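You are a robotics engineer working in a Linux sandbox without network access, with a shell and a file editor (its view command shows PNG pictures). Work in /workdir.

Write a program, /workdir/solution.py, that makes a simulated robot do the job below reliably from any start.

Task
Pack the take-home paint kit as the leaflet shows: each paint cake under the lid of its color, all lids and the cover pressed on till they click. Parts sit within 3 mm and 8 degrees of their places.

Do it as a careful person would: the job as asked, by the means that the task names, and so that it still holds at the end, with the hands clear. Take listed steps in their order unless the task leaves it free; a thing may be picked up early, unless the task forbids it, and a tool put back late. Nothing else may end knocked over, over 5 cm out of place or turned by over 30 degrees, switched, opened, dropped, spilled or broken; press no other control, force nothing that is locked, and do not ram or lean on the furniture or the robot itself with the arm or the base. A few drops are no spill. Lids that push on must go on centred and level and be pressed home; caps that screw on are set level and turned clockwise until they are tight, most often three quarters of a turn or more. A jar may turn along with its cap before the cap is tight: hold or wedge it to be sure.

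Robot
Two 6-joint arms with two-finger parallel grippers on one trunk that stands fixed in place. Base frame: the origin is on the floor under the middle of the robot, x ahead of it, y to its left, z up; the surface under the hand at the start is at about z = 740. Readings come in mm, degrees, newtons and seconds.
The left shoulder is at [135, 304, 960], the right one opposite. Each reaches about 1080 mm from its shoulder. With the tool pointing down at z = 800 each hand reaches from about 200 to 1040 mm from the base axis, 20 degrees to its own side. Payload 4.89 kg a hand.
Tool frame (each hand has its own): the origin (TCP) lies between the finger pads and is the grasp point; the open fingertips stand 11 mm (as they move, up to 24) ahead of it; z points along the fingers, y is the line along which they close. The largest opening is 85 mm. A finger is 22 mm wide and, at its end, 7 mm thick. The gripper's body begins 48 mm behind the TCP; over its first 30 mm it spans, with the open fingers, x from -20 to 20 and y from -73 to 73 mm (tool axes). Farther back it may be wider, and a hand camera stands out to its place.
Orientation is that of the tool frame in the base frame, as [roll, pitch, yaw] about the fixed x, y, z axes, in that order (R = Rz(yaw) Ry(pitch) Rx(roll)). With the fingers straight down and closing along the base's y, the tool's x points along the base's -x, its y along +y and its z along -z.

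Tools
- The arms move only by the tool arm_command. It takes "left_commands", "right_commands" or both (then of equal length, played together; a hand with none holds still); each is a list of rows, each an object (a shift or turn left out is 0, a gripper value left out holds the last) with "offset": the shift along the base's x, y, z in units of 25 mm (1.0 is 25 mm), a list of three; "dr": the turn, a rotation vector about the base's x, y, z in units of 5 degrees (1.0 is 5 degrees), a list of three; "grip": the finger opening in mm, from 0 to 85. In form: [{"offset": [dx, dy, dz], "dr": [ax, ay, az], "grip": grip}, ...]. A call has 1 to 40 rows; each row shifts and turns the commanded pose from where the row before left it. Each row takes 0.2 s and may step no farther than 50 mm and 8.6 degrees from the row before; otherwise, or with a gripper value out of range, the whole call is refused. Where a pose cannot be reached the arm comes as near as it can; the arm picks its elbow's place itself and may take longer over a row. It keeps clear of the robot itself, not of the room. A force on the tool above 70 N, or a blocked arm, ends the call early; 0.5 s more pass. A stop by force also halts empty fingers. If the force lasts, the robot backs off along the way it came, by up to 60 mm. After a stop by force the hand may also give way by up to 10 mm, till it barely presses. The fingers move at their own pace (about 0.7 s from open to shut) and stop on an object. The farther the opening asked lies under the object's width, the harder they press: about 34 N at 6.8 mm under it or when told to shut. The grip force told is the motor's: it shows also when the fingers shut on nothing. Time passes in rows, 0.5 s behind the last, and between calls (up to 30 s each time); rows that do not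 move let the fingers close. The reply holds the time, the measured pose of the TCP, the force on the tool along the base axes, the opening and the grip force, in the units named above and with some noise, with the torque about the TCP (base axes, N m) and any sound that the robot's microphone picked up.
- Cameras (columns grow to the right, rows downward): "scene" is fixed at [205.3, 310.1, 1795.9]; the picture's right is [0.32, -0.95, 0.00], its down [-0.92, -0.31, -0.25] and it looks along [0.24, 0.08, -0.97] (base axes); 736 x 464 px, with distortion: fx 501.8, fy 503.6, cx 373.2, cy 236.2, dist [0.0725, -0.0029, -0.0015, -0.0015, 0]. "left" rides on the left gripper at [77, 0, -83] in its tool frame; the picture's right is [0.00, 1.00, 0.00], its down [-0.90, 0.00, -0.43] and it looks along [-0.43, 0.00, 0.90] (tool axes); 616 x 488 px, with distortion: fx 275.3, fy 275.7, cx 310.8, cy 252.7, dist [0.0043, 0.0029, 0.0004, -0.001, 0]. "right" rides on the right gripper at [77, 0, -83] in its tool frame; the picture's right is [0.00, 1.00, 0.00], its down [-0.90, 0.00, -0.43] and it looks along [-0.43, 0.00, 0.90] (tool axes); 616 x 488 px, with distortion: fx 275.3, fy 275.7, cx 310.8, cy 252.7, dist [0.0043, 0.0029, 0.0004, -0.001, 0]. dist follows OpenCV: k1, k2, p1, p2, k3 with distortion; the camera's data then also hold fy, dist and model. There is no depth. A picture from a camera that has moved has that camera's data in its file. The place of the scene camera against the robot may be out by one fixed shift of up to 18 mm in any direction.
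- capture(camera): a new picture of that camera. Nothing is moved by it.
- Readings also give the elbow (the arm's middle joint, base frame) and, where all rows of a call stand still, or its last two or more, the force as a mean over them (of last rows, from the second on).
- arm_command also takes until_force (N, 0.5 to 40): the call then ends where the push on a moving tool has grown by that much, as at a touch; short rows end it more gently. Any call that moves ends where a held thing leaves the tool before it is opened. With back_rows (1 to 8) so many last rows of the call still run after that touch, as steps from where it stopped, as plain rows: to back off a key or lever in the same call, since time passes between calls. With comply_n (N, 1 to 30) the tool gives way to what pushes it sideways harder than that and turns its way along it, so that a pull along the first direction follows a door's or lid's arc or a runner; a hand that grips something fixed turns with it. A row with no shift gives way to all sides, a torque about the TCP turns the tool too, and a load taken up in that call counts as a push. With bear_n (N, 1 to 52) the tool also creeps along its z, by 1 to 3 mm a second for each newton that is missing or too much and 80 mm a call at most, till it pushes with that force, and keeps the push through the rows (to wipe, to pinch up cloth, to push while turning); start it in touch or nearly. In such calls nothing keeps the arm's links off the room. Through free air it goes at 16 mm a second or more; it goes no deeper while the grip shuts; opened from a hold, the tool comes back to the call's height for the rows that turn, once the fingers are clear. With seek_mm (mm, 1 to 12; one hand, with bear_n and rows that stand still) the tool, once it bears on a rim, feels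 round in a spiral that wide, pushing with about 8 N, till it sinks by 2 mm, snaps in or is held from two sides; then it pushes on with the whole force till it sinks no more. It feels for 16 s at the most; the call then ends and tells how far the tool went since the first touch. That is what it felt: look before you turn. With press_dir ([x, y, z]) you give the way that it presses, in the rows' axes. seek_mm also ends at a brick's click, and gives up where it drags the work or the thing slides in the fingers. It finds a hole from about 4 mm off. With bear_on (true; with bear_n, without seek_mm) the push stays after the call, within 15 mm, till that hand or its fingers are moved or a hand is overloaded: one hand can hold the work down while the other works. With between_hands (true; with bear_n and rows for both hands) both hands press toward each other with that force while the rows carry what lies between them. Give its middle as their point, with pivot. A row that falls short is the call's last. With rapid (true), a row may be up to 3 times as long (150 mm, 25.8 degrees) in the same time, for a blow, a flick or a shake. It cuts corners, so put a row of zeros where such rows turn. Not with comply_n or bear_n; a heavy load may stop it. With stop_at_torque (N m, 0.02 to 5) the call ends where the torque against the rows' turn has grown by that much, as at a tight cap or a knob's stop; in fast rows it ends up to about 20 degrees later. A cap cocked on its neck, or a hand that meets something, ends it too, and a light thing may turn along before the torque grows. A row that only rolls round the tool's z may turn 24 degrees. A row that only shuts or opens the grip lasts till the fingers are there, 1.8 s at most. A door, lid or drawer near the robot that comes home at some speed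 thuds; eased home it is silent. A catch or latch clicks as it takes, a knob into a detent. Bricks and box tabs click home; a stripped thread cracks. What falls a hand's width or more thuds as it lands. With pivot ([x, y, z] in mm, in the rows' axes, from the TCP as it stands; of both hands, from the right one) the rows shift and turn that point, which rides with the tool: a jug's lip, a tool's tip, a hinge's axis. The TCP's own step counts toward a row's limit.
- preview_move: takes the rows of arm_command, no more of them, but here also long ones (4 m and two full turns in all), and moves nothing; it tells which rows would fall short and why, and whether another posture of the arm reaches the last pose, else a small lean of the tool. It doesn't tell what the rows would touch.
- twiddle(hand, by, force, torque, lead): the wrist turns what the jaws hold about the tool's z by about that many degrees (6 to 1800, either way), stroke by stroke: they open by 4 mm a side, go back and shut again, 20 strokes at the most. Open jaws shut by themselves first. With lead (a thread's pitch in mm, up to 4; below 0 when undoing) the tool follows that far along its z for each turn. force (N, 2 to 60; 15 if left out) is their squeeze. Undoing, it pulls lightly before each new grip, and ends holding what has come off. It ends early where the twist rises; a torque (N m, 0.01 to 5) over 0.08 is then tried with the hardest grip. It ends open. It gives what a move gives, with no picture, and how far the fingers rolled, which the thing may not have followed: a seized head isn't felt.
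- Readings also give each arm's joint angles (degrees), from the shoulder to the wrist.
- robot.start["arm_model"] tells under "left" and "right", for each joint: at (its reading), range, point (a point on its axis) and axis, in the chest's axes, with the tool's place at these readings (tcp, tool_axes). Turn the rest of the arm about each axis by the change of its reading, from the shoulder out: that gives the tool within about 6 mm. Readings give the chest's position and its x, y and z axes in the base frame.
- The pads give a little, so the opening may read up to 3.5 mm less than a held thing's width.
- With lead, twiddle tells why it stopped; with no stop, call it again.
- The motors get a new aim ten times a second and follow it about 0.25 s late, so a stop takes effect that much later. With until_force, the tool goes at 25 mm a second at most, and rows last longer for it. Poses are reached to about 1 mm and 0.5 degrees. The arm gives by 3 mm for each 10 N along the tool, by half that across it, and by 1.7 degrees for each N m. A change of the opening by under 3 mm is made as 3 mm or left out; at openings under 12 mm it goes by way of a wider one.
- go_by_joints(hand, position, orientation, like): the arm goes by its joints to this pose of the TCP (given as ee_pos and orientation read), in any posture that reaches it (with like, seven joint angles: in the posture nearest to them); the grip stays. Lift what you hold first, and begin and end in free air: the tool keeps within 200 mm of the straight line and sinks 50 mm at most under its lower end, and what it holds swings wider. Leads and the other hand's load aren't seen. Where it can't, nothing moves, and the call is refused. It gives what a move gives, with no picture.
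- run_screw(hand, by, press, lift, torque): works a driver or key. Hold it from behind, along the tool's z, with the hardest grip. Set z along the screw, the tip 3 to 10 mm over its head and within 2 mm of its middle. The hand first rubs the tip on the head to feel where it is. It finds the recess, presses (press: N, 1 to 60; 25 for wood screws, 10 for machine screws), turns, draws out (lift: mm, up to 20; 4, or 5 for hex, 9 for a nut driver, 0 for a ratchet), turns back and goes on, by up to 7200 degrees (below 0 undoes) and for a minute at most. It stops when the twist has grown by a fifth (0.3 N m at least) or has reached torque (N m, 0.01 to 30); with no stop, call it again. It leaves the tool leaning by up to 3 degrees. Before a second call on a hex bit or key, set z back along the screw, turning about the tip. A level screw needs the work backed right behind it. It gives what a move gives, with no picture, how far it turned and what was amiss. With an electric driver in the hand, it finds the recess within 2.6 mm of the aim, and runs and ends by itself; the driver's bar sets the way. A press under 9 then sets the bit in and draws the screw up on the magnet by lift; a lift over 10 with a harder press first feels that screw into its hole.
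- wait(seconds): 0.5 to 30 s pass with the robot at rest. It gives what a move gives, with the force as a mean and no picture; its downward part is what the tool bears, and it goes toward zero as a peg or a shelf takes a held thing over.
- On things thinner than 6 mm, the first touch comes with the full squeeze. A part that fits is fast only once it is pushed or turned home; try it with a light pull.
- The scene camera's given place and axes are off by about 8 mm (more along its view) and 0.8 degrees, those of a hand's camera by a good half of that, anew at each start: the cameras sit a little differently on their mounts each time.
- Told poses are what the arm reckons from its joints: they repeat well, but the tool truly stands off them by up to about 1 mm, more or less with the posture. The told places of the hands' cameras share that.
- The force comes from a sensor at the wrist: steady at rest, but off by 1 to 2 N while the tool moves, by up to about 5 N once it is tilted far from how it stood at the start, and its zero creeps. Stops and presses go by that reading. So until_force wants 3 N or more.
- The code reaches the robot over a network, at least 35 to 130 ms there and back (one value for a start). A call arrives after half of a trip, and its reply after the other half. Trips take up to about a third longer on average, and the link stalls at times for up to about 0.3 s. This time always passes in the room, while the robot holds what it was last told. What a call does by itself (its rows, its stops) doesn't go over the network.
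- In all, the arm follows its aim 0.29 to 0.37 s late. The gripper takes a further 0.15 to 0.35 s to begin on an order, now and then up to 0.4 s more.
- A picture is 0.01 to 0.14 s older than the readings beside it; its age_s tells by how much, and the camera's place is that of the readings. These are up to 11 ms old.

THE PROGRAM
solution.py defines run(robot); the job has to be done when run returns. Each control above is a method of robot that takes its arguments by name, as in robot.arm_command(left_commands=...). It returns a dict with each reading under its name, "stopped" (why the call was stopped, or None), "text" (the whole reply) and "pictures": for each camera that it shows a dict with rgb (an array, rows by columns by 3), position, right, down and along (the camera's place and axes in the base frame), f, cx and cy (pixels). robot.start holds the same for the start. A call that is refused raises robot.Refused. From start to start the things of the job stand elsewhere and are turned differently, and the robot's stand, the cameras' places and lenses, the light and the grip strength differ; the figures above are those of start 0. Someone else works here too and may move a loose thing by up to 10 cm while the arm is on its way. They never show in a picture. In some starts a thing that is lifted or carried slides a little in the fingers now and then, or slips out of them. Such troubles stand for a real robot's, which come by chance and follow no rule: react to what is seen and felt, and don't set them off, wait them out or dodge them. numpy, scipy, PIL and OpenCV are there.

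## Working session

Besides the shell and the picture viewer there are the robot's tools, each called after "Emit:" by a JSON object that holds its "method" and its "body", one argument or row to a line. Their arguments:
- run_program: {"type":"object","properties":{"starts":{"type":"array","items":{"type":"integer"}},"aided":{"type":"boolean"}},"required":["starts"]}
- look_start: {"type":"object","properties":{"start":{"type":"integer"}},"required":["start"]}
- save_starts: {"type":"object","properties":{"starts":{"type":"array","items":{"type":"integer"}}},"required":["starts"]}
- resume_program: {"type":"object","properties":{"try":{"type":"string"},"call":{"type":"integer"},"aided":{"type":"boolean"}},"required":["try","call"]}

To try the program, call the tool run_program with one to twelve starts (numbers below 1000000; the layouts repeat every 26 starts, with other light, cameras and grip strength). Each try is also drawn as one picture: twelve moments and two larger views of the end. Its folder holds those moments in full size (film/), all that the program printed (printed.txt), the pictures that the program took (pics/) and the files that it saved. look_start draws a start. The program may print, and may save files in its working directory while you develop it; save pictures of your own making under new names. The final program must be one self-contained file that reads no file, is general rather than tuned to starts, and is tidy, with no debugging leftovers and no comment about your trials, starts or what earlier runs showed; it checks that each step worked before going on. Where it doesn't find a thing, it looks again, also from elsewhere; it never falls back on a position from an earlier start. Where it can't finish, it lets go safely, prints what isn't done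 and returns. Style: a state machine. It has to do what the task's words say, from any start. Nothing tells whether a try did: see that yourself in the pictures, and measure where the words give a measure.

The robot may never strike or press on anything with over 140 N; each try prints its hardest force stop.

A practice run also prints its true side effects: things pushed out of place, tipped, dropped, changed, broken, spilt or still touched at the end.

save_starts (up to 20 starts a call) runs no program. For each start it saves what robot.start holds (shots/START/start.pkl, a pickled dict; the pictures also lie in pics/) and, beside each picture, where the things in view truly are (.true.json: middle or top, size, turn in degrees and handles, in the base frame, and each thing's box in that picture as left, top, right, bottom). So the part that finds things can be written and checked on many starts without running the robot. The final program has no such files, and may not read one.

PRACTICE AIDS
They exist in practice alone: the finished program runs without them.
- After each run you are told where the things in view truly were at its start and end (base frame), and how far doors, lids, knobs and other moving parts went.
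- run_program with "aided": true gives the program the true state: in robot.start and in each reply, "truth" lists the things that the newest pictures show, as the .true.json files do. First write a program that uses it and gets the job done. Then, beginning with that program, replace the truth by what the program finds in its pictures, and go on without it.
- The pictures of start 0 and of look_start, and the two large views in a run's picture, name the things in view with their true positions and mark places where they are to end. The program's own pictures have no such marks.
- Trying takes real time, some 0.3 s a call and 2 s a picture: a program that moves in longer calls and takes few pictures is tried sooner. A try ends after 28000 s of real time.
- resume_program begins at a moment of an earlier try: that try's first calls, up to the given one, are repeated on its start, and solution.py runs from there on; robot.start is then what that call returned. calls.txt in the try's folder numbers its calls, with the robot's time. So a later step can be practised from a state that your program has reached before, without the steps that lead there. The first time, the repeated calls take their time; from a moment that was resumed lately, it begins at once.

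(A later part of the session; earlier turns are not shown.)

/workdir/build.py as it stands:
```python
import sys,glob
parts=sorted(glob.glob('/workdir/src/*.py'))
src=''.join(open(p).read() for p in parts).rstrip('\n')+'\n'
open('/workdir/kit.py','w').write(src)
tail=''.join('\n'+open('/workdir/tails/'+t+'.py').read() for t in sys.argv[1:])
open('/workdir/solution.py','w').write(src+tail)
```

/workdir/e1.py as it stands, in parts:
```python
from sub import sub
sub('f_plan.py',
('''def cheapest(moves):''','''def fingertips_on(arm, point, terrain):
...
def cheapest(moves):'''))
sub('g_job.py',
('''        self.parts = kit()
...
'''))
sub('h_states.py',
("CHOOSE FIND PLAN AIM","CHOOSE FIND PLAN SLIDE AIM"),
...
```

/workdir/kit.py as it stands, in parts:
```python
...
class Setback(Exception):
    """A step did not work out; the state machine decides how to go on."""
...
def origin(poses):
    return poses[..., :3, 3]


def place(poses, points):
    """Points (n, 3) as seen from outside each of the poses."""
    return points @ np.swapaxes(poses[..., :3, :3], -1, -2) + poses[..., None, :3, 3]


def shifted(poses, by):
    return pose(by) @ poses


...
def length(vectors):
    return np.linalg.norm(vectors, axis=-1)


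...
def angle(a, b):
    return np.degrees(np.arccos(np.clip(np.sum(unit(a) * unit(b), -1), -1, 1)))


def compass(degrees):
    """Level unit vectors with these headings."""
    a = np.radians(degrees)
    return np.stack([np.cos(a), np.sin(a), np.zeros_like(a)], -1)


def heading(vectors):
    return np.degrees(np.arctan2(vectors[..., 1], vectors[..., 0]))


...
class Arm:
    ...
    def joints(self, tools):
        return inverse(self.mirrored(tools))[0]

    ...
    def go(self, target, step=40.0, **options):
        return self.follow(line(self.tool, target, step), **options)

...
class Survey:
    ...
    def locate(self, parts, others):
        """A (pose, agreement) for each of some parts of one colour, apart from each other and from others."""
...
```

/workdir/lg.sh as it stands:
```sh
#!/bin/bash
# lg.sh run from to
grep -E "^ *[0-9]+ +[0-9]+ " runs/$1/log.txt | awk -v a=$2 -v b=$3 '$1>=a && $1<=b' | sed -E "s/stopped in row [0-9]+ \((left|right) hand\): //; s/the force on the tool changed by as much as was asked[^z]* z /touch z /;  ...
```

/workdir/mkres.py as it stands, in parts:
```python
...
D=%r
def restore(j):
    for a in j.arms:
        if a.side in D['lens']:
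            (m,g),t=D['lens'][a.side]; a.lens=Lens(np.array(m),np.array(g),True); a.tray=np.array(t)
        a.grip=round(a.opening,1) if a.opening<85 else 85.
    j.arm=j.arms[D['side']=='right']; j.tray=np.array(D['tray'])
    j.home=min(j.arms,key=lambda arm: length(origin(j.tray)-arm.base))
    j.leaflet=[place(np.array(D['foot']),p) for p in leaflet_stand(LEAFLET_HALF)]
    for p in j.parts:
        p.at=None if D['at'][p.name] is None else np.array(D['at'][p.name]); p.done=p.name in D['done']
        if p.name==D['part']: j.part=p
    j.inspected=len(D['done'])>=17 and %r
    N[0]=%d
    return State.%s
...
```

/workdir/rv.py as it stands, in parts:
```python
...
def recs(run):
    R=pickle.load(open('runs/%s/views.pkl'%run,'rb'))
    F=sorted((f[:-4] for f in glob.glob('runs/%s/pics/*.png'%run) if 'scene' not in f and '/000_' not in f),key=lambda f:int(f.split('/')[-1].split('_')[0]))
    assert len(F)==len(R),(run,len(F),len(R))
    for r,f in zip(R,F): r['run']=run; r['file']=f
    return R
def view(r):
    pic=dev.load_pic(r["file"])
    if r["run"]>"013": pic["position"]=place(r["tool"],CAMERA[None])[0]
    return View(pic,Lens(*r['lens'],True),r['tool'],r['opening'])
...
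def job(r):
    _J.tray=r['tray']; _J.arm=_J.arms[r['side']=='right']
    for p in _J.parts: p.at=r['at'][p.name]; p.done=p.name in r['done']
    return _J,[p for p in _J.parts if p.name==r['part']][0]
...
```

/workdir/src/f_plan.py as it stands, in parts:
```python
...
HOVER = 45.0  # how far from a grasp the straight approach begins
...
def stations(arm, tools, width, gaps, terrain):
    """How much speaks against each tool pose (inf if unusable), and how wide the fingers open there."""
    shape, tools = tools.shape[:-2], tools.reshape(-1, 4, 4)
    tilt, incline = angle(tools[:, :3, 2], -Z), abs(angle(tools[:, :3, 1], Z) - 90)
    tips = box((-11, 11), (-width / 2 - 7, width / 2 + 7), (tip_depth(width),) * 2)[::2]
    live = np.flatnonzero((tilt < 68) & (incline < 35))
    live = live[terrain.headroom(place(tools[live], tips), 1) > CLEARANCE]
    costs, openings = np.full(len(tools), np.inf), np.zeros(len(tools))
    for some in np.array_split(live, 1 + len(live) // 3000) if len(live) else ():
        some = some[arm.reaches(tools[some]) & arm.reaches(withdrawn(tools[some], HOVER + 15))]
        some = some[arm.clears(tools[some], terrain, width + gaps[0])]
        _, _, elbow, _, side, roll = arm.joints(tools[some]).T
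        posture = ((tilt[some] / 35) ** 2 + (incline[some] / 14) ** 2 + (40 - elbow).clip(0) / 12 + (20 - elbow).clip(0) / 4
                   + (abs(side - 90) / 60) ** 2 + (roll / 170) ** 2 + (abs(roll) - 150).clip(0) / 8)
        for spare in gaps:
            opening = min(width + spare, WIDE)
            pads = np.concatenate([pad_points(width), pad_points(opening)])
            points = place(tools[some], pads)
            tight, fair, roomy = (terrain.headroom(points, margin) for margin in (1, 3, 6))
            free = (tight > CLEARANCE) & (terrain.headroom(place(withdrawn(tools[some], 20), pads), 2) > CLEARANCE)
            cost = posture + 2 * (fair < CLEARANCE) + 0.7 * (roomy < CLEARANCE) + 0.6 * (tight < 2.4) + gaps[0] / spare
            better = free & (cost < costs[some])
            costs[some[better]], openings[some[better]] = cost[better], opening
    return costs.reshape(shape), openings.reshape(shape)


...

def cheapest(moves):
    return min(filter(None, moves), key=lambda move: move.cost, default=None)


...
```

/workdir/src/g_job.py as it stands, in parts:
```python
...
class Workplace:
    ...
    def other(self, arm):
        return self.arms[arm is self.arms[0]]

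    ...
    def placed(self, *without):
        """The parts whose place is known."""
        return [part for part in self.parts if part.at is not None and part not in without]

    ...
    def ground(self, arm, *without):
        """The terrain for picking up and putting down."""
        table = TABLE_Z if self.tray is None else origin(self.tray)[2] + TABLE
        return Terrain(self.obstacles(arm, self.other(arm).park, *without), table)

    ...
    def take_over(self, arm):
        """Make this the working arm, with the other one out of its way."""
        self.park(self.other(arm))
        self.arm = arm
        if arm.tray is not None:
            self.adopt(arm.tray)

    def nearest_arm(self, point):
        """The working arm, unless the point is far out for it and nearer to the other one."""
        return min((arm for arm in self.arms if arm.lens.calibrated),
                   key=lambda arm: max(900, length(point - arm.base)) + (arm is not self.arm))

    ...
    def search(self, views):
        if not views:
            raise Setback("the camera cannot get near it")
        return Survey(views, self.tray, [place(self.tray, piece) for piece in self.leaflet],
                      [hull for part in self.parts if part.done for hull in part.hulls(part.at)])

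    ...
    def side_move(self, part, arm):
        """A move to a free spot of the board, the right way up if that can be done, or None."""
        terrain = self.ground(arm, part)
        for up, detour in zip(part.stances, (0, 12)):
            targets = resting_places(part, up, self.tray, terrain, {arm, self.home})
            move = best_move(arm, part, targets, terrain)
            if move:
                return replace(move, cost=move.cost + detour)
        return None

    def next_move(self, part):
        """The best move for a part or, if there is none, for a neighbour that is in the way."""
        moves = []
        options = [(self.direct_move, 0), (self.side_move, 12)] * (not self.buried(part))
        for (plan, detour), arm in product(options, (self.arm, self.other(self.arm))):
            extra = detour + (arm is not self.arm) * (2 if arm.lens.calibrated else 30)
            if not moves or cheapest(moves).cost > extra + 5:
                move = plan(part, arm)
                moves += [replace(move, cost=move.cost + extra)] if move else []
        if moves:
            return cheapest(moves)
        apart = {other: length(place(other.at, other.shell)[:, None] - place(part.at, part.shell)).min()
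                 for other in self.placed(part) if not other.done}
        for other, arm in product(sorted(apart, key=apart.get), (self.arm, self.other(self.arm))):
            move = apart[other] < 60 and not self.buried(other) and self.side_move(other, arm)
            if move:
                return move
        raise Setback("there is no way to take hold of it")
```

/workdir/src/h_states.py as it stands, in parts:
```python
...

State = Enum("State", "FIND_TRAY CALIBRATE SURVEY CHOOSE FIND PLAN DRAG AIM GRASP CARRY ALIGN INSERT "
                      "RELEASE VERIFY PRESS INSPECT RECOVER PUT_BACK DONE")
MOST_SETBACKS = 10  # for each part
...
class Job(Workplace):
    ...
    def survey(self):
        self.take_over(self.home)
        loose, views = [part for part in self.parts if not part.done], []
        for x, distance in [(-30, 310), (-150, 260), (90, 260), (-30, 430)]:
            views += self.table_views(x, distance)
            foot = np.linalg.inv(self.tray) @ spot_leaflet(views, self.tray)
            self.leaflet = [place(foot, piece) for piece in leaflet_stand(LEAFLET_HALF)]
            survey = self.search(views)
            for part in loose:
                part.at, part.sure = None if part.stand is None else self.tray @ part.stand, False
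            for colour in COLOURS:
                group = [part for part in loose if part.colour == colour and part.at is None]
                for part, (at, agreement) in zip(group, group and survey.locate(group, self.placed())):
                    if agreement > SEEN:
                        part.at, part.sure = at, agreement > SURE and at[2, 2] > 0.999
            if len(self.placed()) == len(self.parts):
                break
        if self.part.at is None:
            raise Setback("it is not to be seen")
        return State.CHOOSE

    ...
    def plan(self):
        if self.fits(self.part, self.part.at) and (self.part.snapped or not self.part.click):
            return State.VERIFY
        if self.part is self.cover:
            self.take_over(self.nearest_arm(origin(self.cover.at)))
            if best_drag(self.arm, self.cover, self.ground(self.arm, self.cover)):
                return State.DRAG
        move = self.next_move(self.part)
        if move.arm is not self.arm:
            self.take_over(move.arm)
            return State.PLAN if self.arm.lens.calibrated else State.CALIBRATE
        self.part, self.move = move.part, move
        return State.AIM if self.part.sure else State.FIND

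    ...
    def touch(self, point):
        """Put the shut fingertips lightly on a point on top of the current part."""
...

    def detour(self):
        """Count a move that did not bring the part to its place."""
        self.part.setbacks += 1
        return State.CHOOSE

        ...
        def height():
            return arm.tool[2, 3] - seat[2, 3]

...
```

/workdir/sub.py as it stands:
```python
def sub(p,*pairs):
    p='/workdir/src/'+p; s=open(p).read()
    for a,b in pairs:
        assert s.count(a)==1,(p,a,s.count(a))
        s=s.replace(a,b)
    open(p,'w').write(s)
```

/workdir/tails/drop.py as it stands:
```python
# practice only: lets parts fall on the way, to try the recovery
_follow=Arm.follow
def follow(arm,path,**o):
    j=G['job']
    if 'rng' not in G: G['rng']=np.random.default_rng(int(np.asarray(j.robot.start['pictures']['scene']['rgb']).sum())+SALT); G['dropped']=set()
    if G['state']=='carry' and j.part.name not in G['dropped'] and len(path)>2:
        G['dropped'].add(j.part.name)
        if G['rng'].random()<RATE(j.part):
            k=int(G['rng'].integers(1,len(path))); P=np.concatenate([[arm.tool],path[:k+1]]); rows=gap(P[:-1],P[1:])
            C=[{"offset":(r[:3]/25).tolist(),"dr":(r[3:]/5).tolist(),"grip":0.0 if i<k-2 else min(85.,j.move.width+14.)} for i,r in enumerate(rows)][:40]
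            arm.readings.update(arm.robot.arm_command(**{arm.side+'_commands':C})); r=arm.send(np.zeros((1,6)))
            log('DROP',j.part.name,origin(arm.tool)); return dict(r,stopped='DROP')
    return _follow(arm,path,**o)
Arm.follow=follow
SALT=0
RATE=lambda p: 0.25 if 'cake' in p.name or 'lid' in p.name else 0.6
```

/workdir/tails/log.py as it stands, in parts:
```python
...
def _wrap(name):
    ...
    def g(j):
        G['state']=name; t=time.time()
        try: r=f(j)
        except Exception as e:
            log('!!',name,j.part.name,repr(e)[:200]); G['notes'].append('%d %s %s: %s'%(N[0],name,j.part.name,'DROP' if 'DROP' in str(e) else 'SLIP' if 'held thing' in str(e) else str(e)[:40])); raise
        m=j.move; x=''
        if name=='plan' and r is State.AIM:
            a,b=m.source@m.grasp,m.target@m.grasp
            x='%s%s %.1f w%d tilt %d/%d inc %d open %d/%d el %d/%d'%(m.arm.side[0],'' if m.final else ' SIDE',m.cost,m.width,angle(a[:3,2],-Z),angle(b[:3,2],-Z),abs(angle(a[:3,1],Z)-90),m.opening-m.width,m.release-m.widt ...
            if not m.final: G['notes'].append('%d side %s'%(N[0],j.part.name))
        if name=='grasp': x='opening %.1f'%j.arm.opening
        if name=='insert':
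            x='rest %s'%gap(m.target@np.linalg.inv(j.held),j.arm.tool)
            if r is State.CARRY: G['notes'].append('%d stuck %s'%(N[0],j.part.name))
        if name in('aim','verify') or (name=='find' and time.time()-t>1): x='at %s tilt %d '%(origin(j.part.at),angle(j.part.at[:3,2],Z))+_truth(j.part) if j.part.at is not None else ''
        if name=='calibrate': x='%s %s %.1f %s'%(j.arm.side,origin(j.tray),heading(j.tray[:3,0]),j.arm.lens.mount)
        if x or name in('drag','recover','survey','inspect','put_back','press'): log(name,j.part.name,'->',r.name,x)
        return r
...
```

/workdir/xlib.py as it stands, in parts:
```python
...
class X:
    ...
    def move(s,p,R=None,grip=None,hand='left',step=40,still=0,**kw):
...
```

```bash
cd /workdir && python - <<'E'
from sub import sub
sub('g_job.py',('''zip(part.stances, (0, 12))''','''zip(part.stances, (0, 12, 24))'''))
E
python build.py >/dev/null
cat > t13.py <<'E'
from rv import *
import sys,time
def describe(m):
    a,b=m.source@m.grasp,m.target@m.grasp
    return '%s %s%s %.1f w%d tilt %d/%d inc %d open %d/%d el %d/%d'%(m.part.name,m.arm.side[0],'' if m.final else ' SIDE',m.cost,m.width,angle(a[:3,2],-Z),angle(b[:3,2],-Z),abs(angle(a[:3,1],Z)-90),m.opening-m.width,m.release-m.width,m.arm.joints(a)[2],m.arm.joints(b)[2])
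for run,n0,n1 in [('021_start19',332,338),('021_start13',395,400),('021_start13',561,566),('021_start13',664,670),('021_start8',334,340),('021_start8',357,364)]:
    R=[r for r in recs(run) if n0<=r['n']<=n1 and r['state']=='find']; J,p=job(R[-1]); J.leaflet=[R[-1]['leaflet']]
    S=J.search([view(r) for r in R]); t=time.time()
    p.at=S.locate([p],[q for q in J.placed(p)])[0][0]
    J.home=J.arm; J.arm.lens.calibrated=True; J.other(J.arm).lens.calibrated=False
    print(run,n0,origin(p.at),p.at[2,:3])
    for k in range(4):
        t=time.time()
        try: m=J.next_move(p)
        except Setback as e: print('   ',e); break
        print('   ',describe(m),origin(m.target),m.target[2,:3],round(time.time()-t,1)); m.part.at=m.target
        if m.final: break
E
python t13.py; cat s2.py
```

```text
021_start19 332 [815.7 167.  771.3] [ 0.5  0.7 -0.6]
    brush l SIDE 3.7 w15 tilt 0/0 inc 0 open 17/9 el 81/78 [632.9 -54.  759. ] [1. 0. 0.] 1.4
    there is no way to take hold of it
021_start13 395 [765.2 -21.1 786.5] [ 0.6  0.  -0.8]
    house r SIDE 28.6 w6 tilt 31/22 inc 0 open 17/9 el 87/79 [ 658.8 -231.1  771.4] [1. 0. 0.] 2.3
    house r 7.1 w6 tilt 44/45 inc 0 open 17/9 el 127/44 [ 759.1 -127.1  777.4] [0. 0. 1.] 0.1
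021_start13 561 [ 756.6 -125.5  772.8] [-0.6 -0.  -0.8]
    house r SIDE 28.9 w6 tilt 22/29 inc 0 open 17/9 el 81/69 [ 658.8 -231.1  771.4] [1. 0. 0.] 1.9
    house r 7.4 w6 tilt 44/45 inc 0 open 17/9 el 127/43 [ 759.1 -127.1  777.4] [0. 0. 1.] 0.1
021_start13 664 [ 686.6 -261.6  768.5] [ 0.6 -0.  -0.8]
    house r SIDE 28.5 w6 tilt 31/22 inc 0 open 17/9 el 119/79 [ 658.8 -231.1  771.4] [1. 0. 0.] 1.2
    house r 7.4 w6 tilt 44/45 inc 0 open 17/9 el 127/43 [ 759.1 -127.1  777.4] [0. 0. 1.] 0.1
021_start8 334 [463.1 503.6 773.6] [0. 1. 0.]
    house l SIDE 24.0 w38 tilt 22/67 inc 0 open 17/9 el 152/40 [618.8 172.1 772.6] [0. 0. 1.] 0.1
    house l 3.3 w6 tilt 0/0 inc 0 open 17/9 el 104/128 [527.1 448.3 777.6] [0. 0. 1.] 0.2
021_start8 357 [509.  171.9 755.6] [-0.  1.  0.]
    house l SIDE 21.8 w38 tilt 37/52 inc 0 open 17/9 el 142/45 [618.8 172.1 772.6] [0. 0. 1.] 0.1
    house l 3.4 w6 tilt 0/0 inc 0 open 17/9 el 104/128 [527.1 448.3 777.6] [0. 0. 1.] 0.2
# offline survey on recorded first surveys; compare with truth
from rv import *
import sys,time
for run in sys.argv[1:]:
    R=recs(run); k=[i for i,r in enumerate(R) if r['state']=='survey'][0]; e=k
    while R[e]['state']=='survey': e+=1
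    J,_=job(R[e]); P0=leaflet_stand(LEAFLET_HALF)[0]; A=np.linalg.lstsq(np.c_[P0,np.ones(8)],R[e]['leaflet'],rcond=None)[0].T
    J.leaflet=[place(np.vstack([A,[0,0,0,1]]),p) for p in leaflet_stand(LEAFLET_HALF)]; J.tray=R[k]['tray']
    old={p.name:p.at for p in J.parts}; t=time.time()
    S=J.search([view(r) for r in R[k:e]]); o=[]; ag=[]
    for p in J.parts: p.at=None if p.stand is None else J.tray@p.stand
    for c in COLOURS:
        g=[p for p in J.parts if p.colour==c and p.at is None]
        for p,(at,a) in zip(g,g and S.locate(g,J.placed())):
            p.at=at; ag.append(a)
            if at is None or a<.62 or length(origin(at)-origin(old[p.name]))>2.5: o.append('%s %.2f %s old %s'%(p.name,a,None if at is None else origin(at),origin(old[p.name])))
    print(run,e-k,'views',round(time.time()-t),'s min %.2f'%min(ag),*o,sep=' | ')
```

```bash
cd /workdir && python - <<'E'
from sub import sub
sub('f_plan.py',('''(incline < 35))''','''(incline < 55))'''))
E
python build.py >/dev/null; python t13.py | head -4; python s2.py 020_start15 020_start16 020_start17 020_start19 020_start20 020_start21 019_start0 019_start3
```

```text
021_start19 332 [815.7 167.  771.3] [ 0.5  0.7 -0.6]
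    brush l SIDE 3.7 w15 tilt 0/0 inc 0 open 17/9 el 81/78 [632.9 -54.  759. ] [1. 0. 0.] 1.4
    there is no way to take hold of it
021_start13 395 [765.2 -21.1 786.5] [ 0.6  0.  -0.8]
020_start15 | 8 | views | 7 | s min 0.72
020_start16 | 8 | views | 8 | s min 0.65
020_start17 | 8 | views | 7 | s min 0.63
020_start19 | 8 | views | 9 | s min 0.57 | stamp 0.57 [534.5 -71.5 767. ] old [534.5 -71.5 767. ]
020_start20 | 8 | views | 9 | s min 0.61 | stamp 0.61 [705.2 -20.8 768.7] old [705.2 -20.8 768.7]
020_start21 | 8 | views | 8 | s min 0.64
019_start0 | 8 | views | 9 | s min 0.62
019_start3 | 8 | views | 7 | s min 0.73
```

```bash
cd /workdir && python - <<'E'
from sub import sub
sub('f_plan.py',('''def cheapest(moves):''','''def open_side(arm, part, terrain):
    """The level direction in which a part has most room; one that lies is rolled across its axis."""
    rolls = not part.fold and abs(part.at[2, 2]) < 0.5
    ways = compass(heading(part.at[:3, 2]) + np.arange(90, 450, 180 if rolls else 45))
    moved = shifted(part.at, 20 * ways)
    crowding = terrain.height(place(moved, part.shell), 8).mean(1)
    return ways[np.argmin(crowding + length(origin(moved) - arm.base) / 40)]


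def cheapest(moves):'''))
sub('g_job.py',('''"""The best move for a part or, if there is none, for a neighbour that is in the way."""''',
'''"""The best move for a part or else for a neighbour that is in the way, or None."""'''),
('''        raise Setback("there is no way to take hold of it")''','''        return None'''))
sub('h_states.py',('PLAN DRAG AIM','PLAN DRAG NUDGE AIM'),
('''        if move.arm is not self.arm:
''','''        if move is None:
            return State.NUDGE
        if move.arm is not self.arm:
'''),
('''    def detour(self):''','''    def nudge(self):
        """With the fingertips on top of it, roll or push a part that cannot be taken toward free room."""
        part = self.part
        self.take_over(self.nearest_arm(origin(part.at)))
        arm, points = self.arm, place(part.at, part.points)
        way = open_side(arm, part, self.ground(arm, part))
        self.touch(points[points[:, 2] > points[:, 2].max() - 1].mean(0) - 3 * way)
        arm.go(shifted(arm.tool, 22 * way), 3)
        arm.go(shifted(arm.tool, HOVER * Z), 15)
        part.at, part.sure = shifted(part.at, 10 * way), False
        return self.detour()

    def detour(self):'''),
('''        if self.part.at is None:
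            raise Setback("it is not to be seen")''','''        if self.part.at is None:
            self.part.setbacks += MOST_SETBACKS // 3
            raise Setback("it is not to be seen")'''))
E
sed -i "s/name in('drag','recover'/name in('drag','nudge','recover'/" tails/log.py; python mkres.py 021_start7 475 FIND; sed -n 470,480p runs/021_start7/calls.txt
```

```text
469 aim brush 16
470 872.6 s arm_command
471 874.2 s arm_command
472 875.5 s arm_command
473 876.9 s arm_command
474 878.2 s arm_command
475 879.5 s arm_command
476 885.3 s arm_command
477 885.3 s capture
478 888.7 s arm_command
479 888.8 s capture
480 892.1 s arm_command
```

```bash
cd /workdir && python mkres.py 021_start7 487 FIND
```

```text
487 find brush 16
```

Emit:
{"method": "resume_program", "body": {
  "try": "021_start7",
  "call": 487,
  "aided": true
}}

```text
start 7: the program ran to its end; ended at 1204 s after 157 calls; force stops 0; side effects: none; picture: runs/022_start7/film.png
truly, at the start (base frame, mm): paint cake middle [580.0, -231.0, 766.0], turned -37.0 degrees; paint cake middle [619.0, -266.0, 766.0], turned -60.0 degrees; paint cake middle [707.0, -318.0, 756.0], turned 45.0 degrees; paint cake middle [515.0, 0.0, 759.0], turned 9.0 degrees; paint cake middle [648.0, 47.0, 766.0], turned 48.0 degrees; paint cake middle [527.0, -260.0, 766.0], turned -22.0 degrees; paint dauber middle [588.0, -13.0, 771.0], turned 113.0 degrees; flower stamp middle [721.0, -110.0, 768.0], turned 109.0 degrees; wooden house middle [845.0, 251.0, 772.0], turned -135.0 degrees; kit brush middle [725.0, 117.0, 765.0], turned -135.0 degrees; paste stick middle [1005.0, 93.0, 762.0], turned -45.0 degrees; paint lid middle [496.0, -144.0, 757.0], turned -81.0 degrees; paint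 lid middle [416.0, -114.0, 754.0], turned -88.0 degrees; paint lid middle [781.0, 217.0, 757.0], turned 158.0 degrees; paint lid middle [678.0, 149.0, 754.0], turned 13.0 degrees; paint lid middle [598.0, -175.0, 757.0], turned -52.0 degrees
truly, at the end (base frame, mm): paint cake middle [908.0, 58.0, 771.0], turned -3.0 degrees; paint cake middle [873.0, 22.0, 771.0], turned -46.0 degrees; paint cake middle [839.0, -13.0, 771.0], turned 27.0 degrees; paint cake middle [873.0, 92.0, 771.0], turned 50.0 degrees; paint cake middle [838.0, 58.0, 771.0], turned 1.0 degrees; paint cake middle [803.0, 23.0, 771.0], turned -25.0 degrees; paint dauber middle [804.0, -47.0, 776.0], turned 116.0 degrees; flower stamp middle [769.0, -12.0, 773.0], turned -135.0 degrees; wooden house middle [760.0, -55.0, 777.0], turned 135.0 degrees; kit brush middle [808.0, 95.0, 765.0], turned -135.0 degrees; paste stick middle [730.0, 16.0, 767.0], turned -135.0 degrees; paint lid middle [908.0, 58.0, 783.0], turned -99.0 degrees; paint lid middle [873.0, 22.0, 783.0], turned -115.0 degrees; paint lid middle [839.0, -13.0, 783.0], turned 121.0 degrees; paint lid middle [873.0, 92.0, 783.0], turned -120.0 degrees; paint lid middle [838.0, 58.0, 783.0], turned -46.0 degrees
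The paint kit is packed.
t 1204 real 330 581 side brush
```

```bash
cd /workdir && ./lg.sh 022_start7 487 660 | cut -c1-130 | grep -v "fit "
```

```text
 493 918 locate brush 0.70 [761.1 100.8 758.8] tilt 89
 493 918 find brush -> PLAN at [761.1 100.8 758.8] tilt 89 TRUE d=[0.1 0.8 -0.2] tilt 144
 496 923 {uf: 4} touch z 790.9 F [0.2, -1.3, 2.0] 
 498 929 nudge brush -> CHOOSE 
 504 940 locate brush 0.67 [757.9 103.7 758.3] tilt 90
 504 940 find brush -> PLAN at [757.9 103.7 758.3] tilt 90 TRUE d=[0.9 -0.3 -0.7] tilt 108
 507 943 {uf: 4} touch z 791.4 F [1.4, 0.0, 0.9] 
 509 949 nudge brush -> CHOOSE 
 515 961 locate brush 0.71 [757.8 103.8 758.3] tilt 90
 515 961 find brush -> PLAN at [757.8 103.8 758.3] tilt 90 TRUE d=[0.8 -0.2 -0.7] tilt 108
 518 964 {uf: 4} touch z 791.3 F [0.8, -0.5, 1.5] 
 520 970 nudge brush -> CHOOSE 
 526 982 locate brush 0.68 [757.9 103.8 758.3] tilt 90
 526 982 find brush -> PLAN at [757.9 103.8 758.3] tilt 90 TRUE d=[0.9 -0.2 -0.7] tilt 108
 529 985 {uf: 4} touch z 791.2 F [0.8, -0.5, 0.8] 
 531 991 nudge brush -> CHOOSE 
 537 1004 locate brush 0.72 [757.8 103.9 758.3] tilt 90
 537 1004 find brush -> PLAN at [757.8 103.9 758.3] tilt 90 TRUE d=[0.8 -0.1 -0.7] tilt 108
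 540 1007 {uf: 4} touch z 790.0 F [0.4, -1.3, 0.5] 
 542 1012 nudge brush -> CHOOSE 
 548 1025 locate brush 0.69 [755.8 105.3 759.3] tilt 89
 548 1025 find brush -> PLAN at [755.8 105.3 759.3] tilt 89 TRUE d=[0.8 0.3 0.3] tilt 90
 551 1028 {uf: 4} touch z 791.2 F [1.0, -0.4, 0.8] 
 553 1034 nudge brush -> CHOOSE 
 559 1046 locate brush 0.69 [754.6 106.9 758.3] tilt 90
 559 1046 find brush -> PLAN at [754.6 106.9 758.3] tilt 90 TRUE d=[0.6 -0.1 -0.7] tilt 72
 562 1050 {uf: 4} touch z 791.1 F [0.7, -0.4, 1.1] 
 564 1056 nudge brush -> CHOOSE 
 570 1068 locate brush 0.73 [752.6 108.4 758.3] tilt 90
 570 1068 find brush -> PLAN at [752.6 108.4 758.3] tilt 90 TRUE d=[0.6 0.4 -0.7] tilt 54
 573 1072 {uf: 4} touch z 791.2 F [0.9, -0.8, 1.6] 
 575 1078 nudge brush -> CHOOSE 
 581 1090 locate brush 0.69 [750.5 109.9 759.4] tilt 90
 581 1090 find brush -> PLAN at [750.5 109.9 759.4] tilt 90 TRUE d=[0.5 -0.1 0.4] tilt 36
 581 1090 plan brush -> AIM l SIDE 21.8 w15 tilt 14/15 inc 0 open 9/9 el 68/55
 583 1093 aim 0.71 [-0.5 -0.7 -0. -0. 0. -0.1]
 583 1093 aim brush -> GRASP at [750. 109.1 759.4] tilt 90 TRUE d=[0. -0.9 0.4] tilt 36
 586 1099 grasp brush -> CARRY opening 14.7
 591 1107 {uf: 5} touch z 780.9 F [0.3, -1.3, 2.5] 
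 591 1109 insert brush -> RELEASE rest [-0.1 -0.6 0.6 0.2 -0. -0.2]
 599 1127 locate brush 0.69 [553.3 -145. 758.3] tilt 90
 599 1127 find brush -> PLAN at [553.2 -144.9 758.9] tilt 90 TRUE d=[0.2 0.1 -1.1] tilt 16
 599 1127 plan brush -> AIM l 8.4 w15 tilt 0/0 inc 0 open 17/4 el 76/59
 601 1130 aim 0.70 [0. -0. -0. 0. 0. 0.1]
 601 1130 aim brush -> GRASP at [553.2 -144.9 758.9] tilt 90 TRUE d=[0.2 0.1 -1.1] tilt 16
 604 1136 grasp brush -> CARRY opening 14.7
 606 1140 tray 32 [0.7 2.1 0.2 0. -0. 0.8]
 609 1145 insert brush -> RELEASE rest [-0.3 -0.5 -0.2 -0.1 -0. -0.3]
 612 1148 verify brush -> CHOOSE at [808.2 95.6 763.6] tilt 90 TRUE d=[0.2 0.6 -0.4] tilt 18
 618 1158 inspect cover -> CHOOSE 
 624 1170 locate cover 0.82 [1060.9 258.8 807.9] tilt 0
 624 1170 find cover -> PLAN at [1060.9 258.8 807.9] tilt 0 
 624 1170 plan cover -> AIM l 7.2 w14 tilt 30/29 inc 0 open 17/9 el 26/59
 626 1174 aim 0.85 [-0.6 -0.3 -0. -0. 0. 0.1]
 626 1174 aim cover -> GRASP at [1060.3 258.5 807.9] tilt 0 
 629 1180 grasp cover -> CARRY opening 14.1
 631 1183 tray 75 [0.1 1.3 -0.1 -0. 0. 0.]
 634 1186 {uf: 5} touch z 834.9 F [0.8, 0.1, 0.5] 
 634 1189 insert cover -> RELEASE rest [-0.3 -0.4 1.1 0.2 -0.1 0.2]
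 637 1192 verify cover -> PRESS at [813.7 29.4 813.8] tilt 0 
 640 1194 {uf: 4} touch z 849.8 F [0.8, -0.1, 1.2] 
 641 1196 {'bear_n': 35} None snap z 848.5 F [-6.1, 3.3, 28.8] 
 642 1198 press cover -> CHOOSE 
```

```bash
cd /workdir && python - <<'E'
from sub import sub
sub('h_states.py',('''arm.go(shifted(arm.tool, 22 * way), 3)''','''arm.go(shifted(arm.tool, -2.5 * Z))
        arm.go(shifted(arm.tool, 24 * way - 2.5 * Z), 3)'''))
E
python mkres.py 021_start7 487 FIND; sed -i 's/^def restore(j):/Job.inspect=lambda j: State.DONE\ndef restore(j):/' solution.py
```

```text
487 find brush 16
```

Emit:
{"method": "resume_program", "body": {
  "try": "021_start7",
  "call": 487,
  "aided": true
}}

```text
start 7: the program ran to its end; ended at 985 s after 44 calls; force stops 0; side effects: none; picture: runs/023_start7/film.png
truly, at the start (base frame, mm): paint cake middle [580.0, -231.0, 766.0], turned -37.0 degrees; paint cake middle [619.0, -266.0, 766.0], turned -60.0 degrees; paint cake middle [707.0, -318.0, 756.0], turned 45.0 degrees; paint cake middle [515.0, 0.0, 759.0], turned 9.0 degrees; paint cake middle [648.0, 47.0, 766.0], turned 48.0 degrees; paint cake middle [527.0, -260.0, 766.0], turned -22.0 degrees; paint dauber middle [588.0, -13.0, 771.0], turned 113.0 degrees; flower stamp middle [721.0, -110.0, 768.0], turned 109.0 degrees; wooden house middle [845.0, 251.0, 772.0], turned -135.0 degrees; kit brush middle [725.0, 117.0, 765.0], turned -135.0 degrees; paste stick middle [1005.0, 93.0, 762.0], turned -45.0 degrees; paint lid middle [496.0, -144.0, 757.0], turned -81.0 degrees; paint lid middle [416.0, -114.0, 754.0], turned -88.0 degrees; paint lid middle [781.0, 217.0, 757.0], turned 158.0 degrees; paint lid middle [678.0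, 149.0, 754.0], turned 13.0 degrees; paint lid middle [598.0, -175.0, 757.0], turned -52.0 degrees
truly, at the end (base frame, mm): paint cake middle [907.0, 58.0, 771.0], turned -3.0 degrees; paint cake middle [873.0, 22.0, 771.0], turned -46.0 degrees; paint cake middle [838.0, -13.0, 771.0], turned 27.0 degrees; paint cake middle [872.0, 92.0, 771.0], turned 50.0 degrees; paint cake middle [838.0, 58.0, 771.0], turned 1.0 degrees; paint cake middle [803.0, 23.0, 771.0], turned -25.0 degrees; paint dauber middle [804.0, -47.0, 776.0], turned 116.0 degrees; flower stamp middle [768.0, -12.0, 773.0], turned -135.0 degrees; wooden house middle [760.0, -55.0, 777.0], turned 135.0 degrees; kit brush middle [809.0, 95.0, 764.0], turned -135.0 degrees; paste stick middle [730.0, 16.0, 767.0], turned -135.0 degrees; paint lid middle [907.0, 58.0, 783.0], turned -99.0 degrees; paint lid middle [873.0, 22.0, 783.0], turned -115.0 degrees; paint lid middle [838.0, -13.0, 783.0], turned 121.0 degrees; paint lid middle [872.0, 92.0, 783.0], turned -120.0 degrees; paint lid middle [838.0, 58.0, 783.0], turned -46.0 degrees
Stopped at the cover: None. Not done: cover.
t 985 real 87
```

```bash
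cd /workdir && ./lg.sh 023_start7 487 660 | cut -c1-130 | grep -v -E "fit |locate"
```

```text
 493 918 find brush -> PLAN at [761.1 100.9 758.4] tilt 89 TRUE d=[0.1 0.9 -0.6] tilt 144
 496 924 {uf: 4} touch z 790.9 F [0.5, -1.0, 1.8] 
 499 930 nudge brush -> CHOOSE 
 505 941 find brush -> PLAN at [756.9 104.4 759.3] tilt 89 TRUE d=[-0.1 0.4 -0.7] tilt 95
 508 944 {uf: 4} touch z 791.3 F [0.9, -0.9, 1.0] 
 511 951 nudge brush -> CHOOSE 
 517 964 find brush -> PLAN at [749.7 111.1 759.2] tilt 89 TRUE d=[0.7 0.1 0.2] tilt 0
 517 964 plan brush -> AIM l 12.1 w15 tilt 0/0 inc 0 open 9/4 el 75/59
 519 966 aim 0.73 [-0.3 -0.4 -0. -0. 0. 0.2]
 519 966 aim brush -> GRASP at [749.4 110.7 759.2] tilt 89 TRUE d=[0.4 -0.3 0.2] tilt 0
 522 972 grasp brush -> CARRY opening 14.7
 524 973 tray 31 [0.5 2.1 0.2 -0. -0. 0.8]
 527 978 insert brush -> RELEASE rest [0. -0.5 -0.2 -0.4 0.1 -0.4]
 530 981 verify brush -> CHOOSE at [808.2 95.6 763.7] tilt 90 TRUE d=[-0.8 0.6 -0.3] tilt 0
```

```bash
cd /workdir && sed -i 's/^SALT=.*/SALT=1/; s/^RATE=.*/RATE=lambda p: 0.15 if "cake" in p.name or "lid" in p.name else 0.95 if p.name=="house" else 0.6/' tails/drop.py && python build.py log drop
```

```text
(no output)
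```

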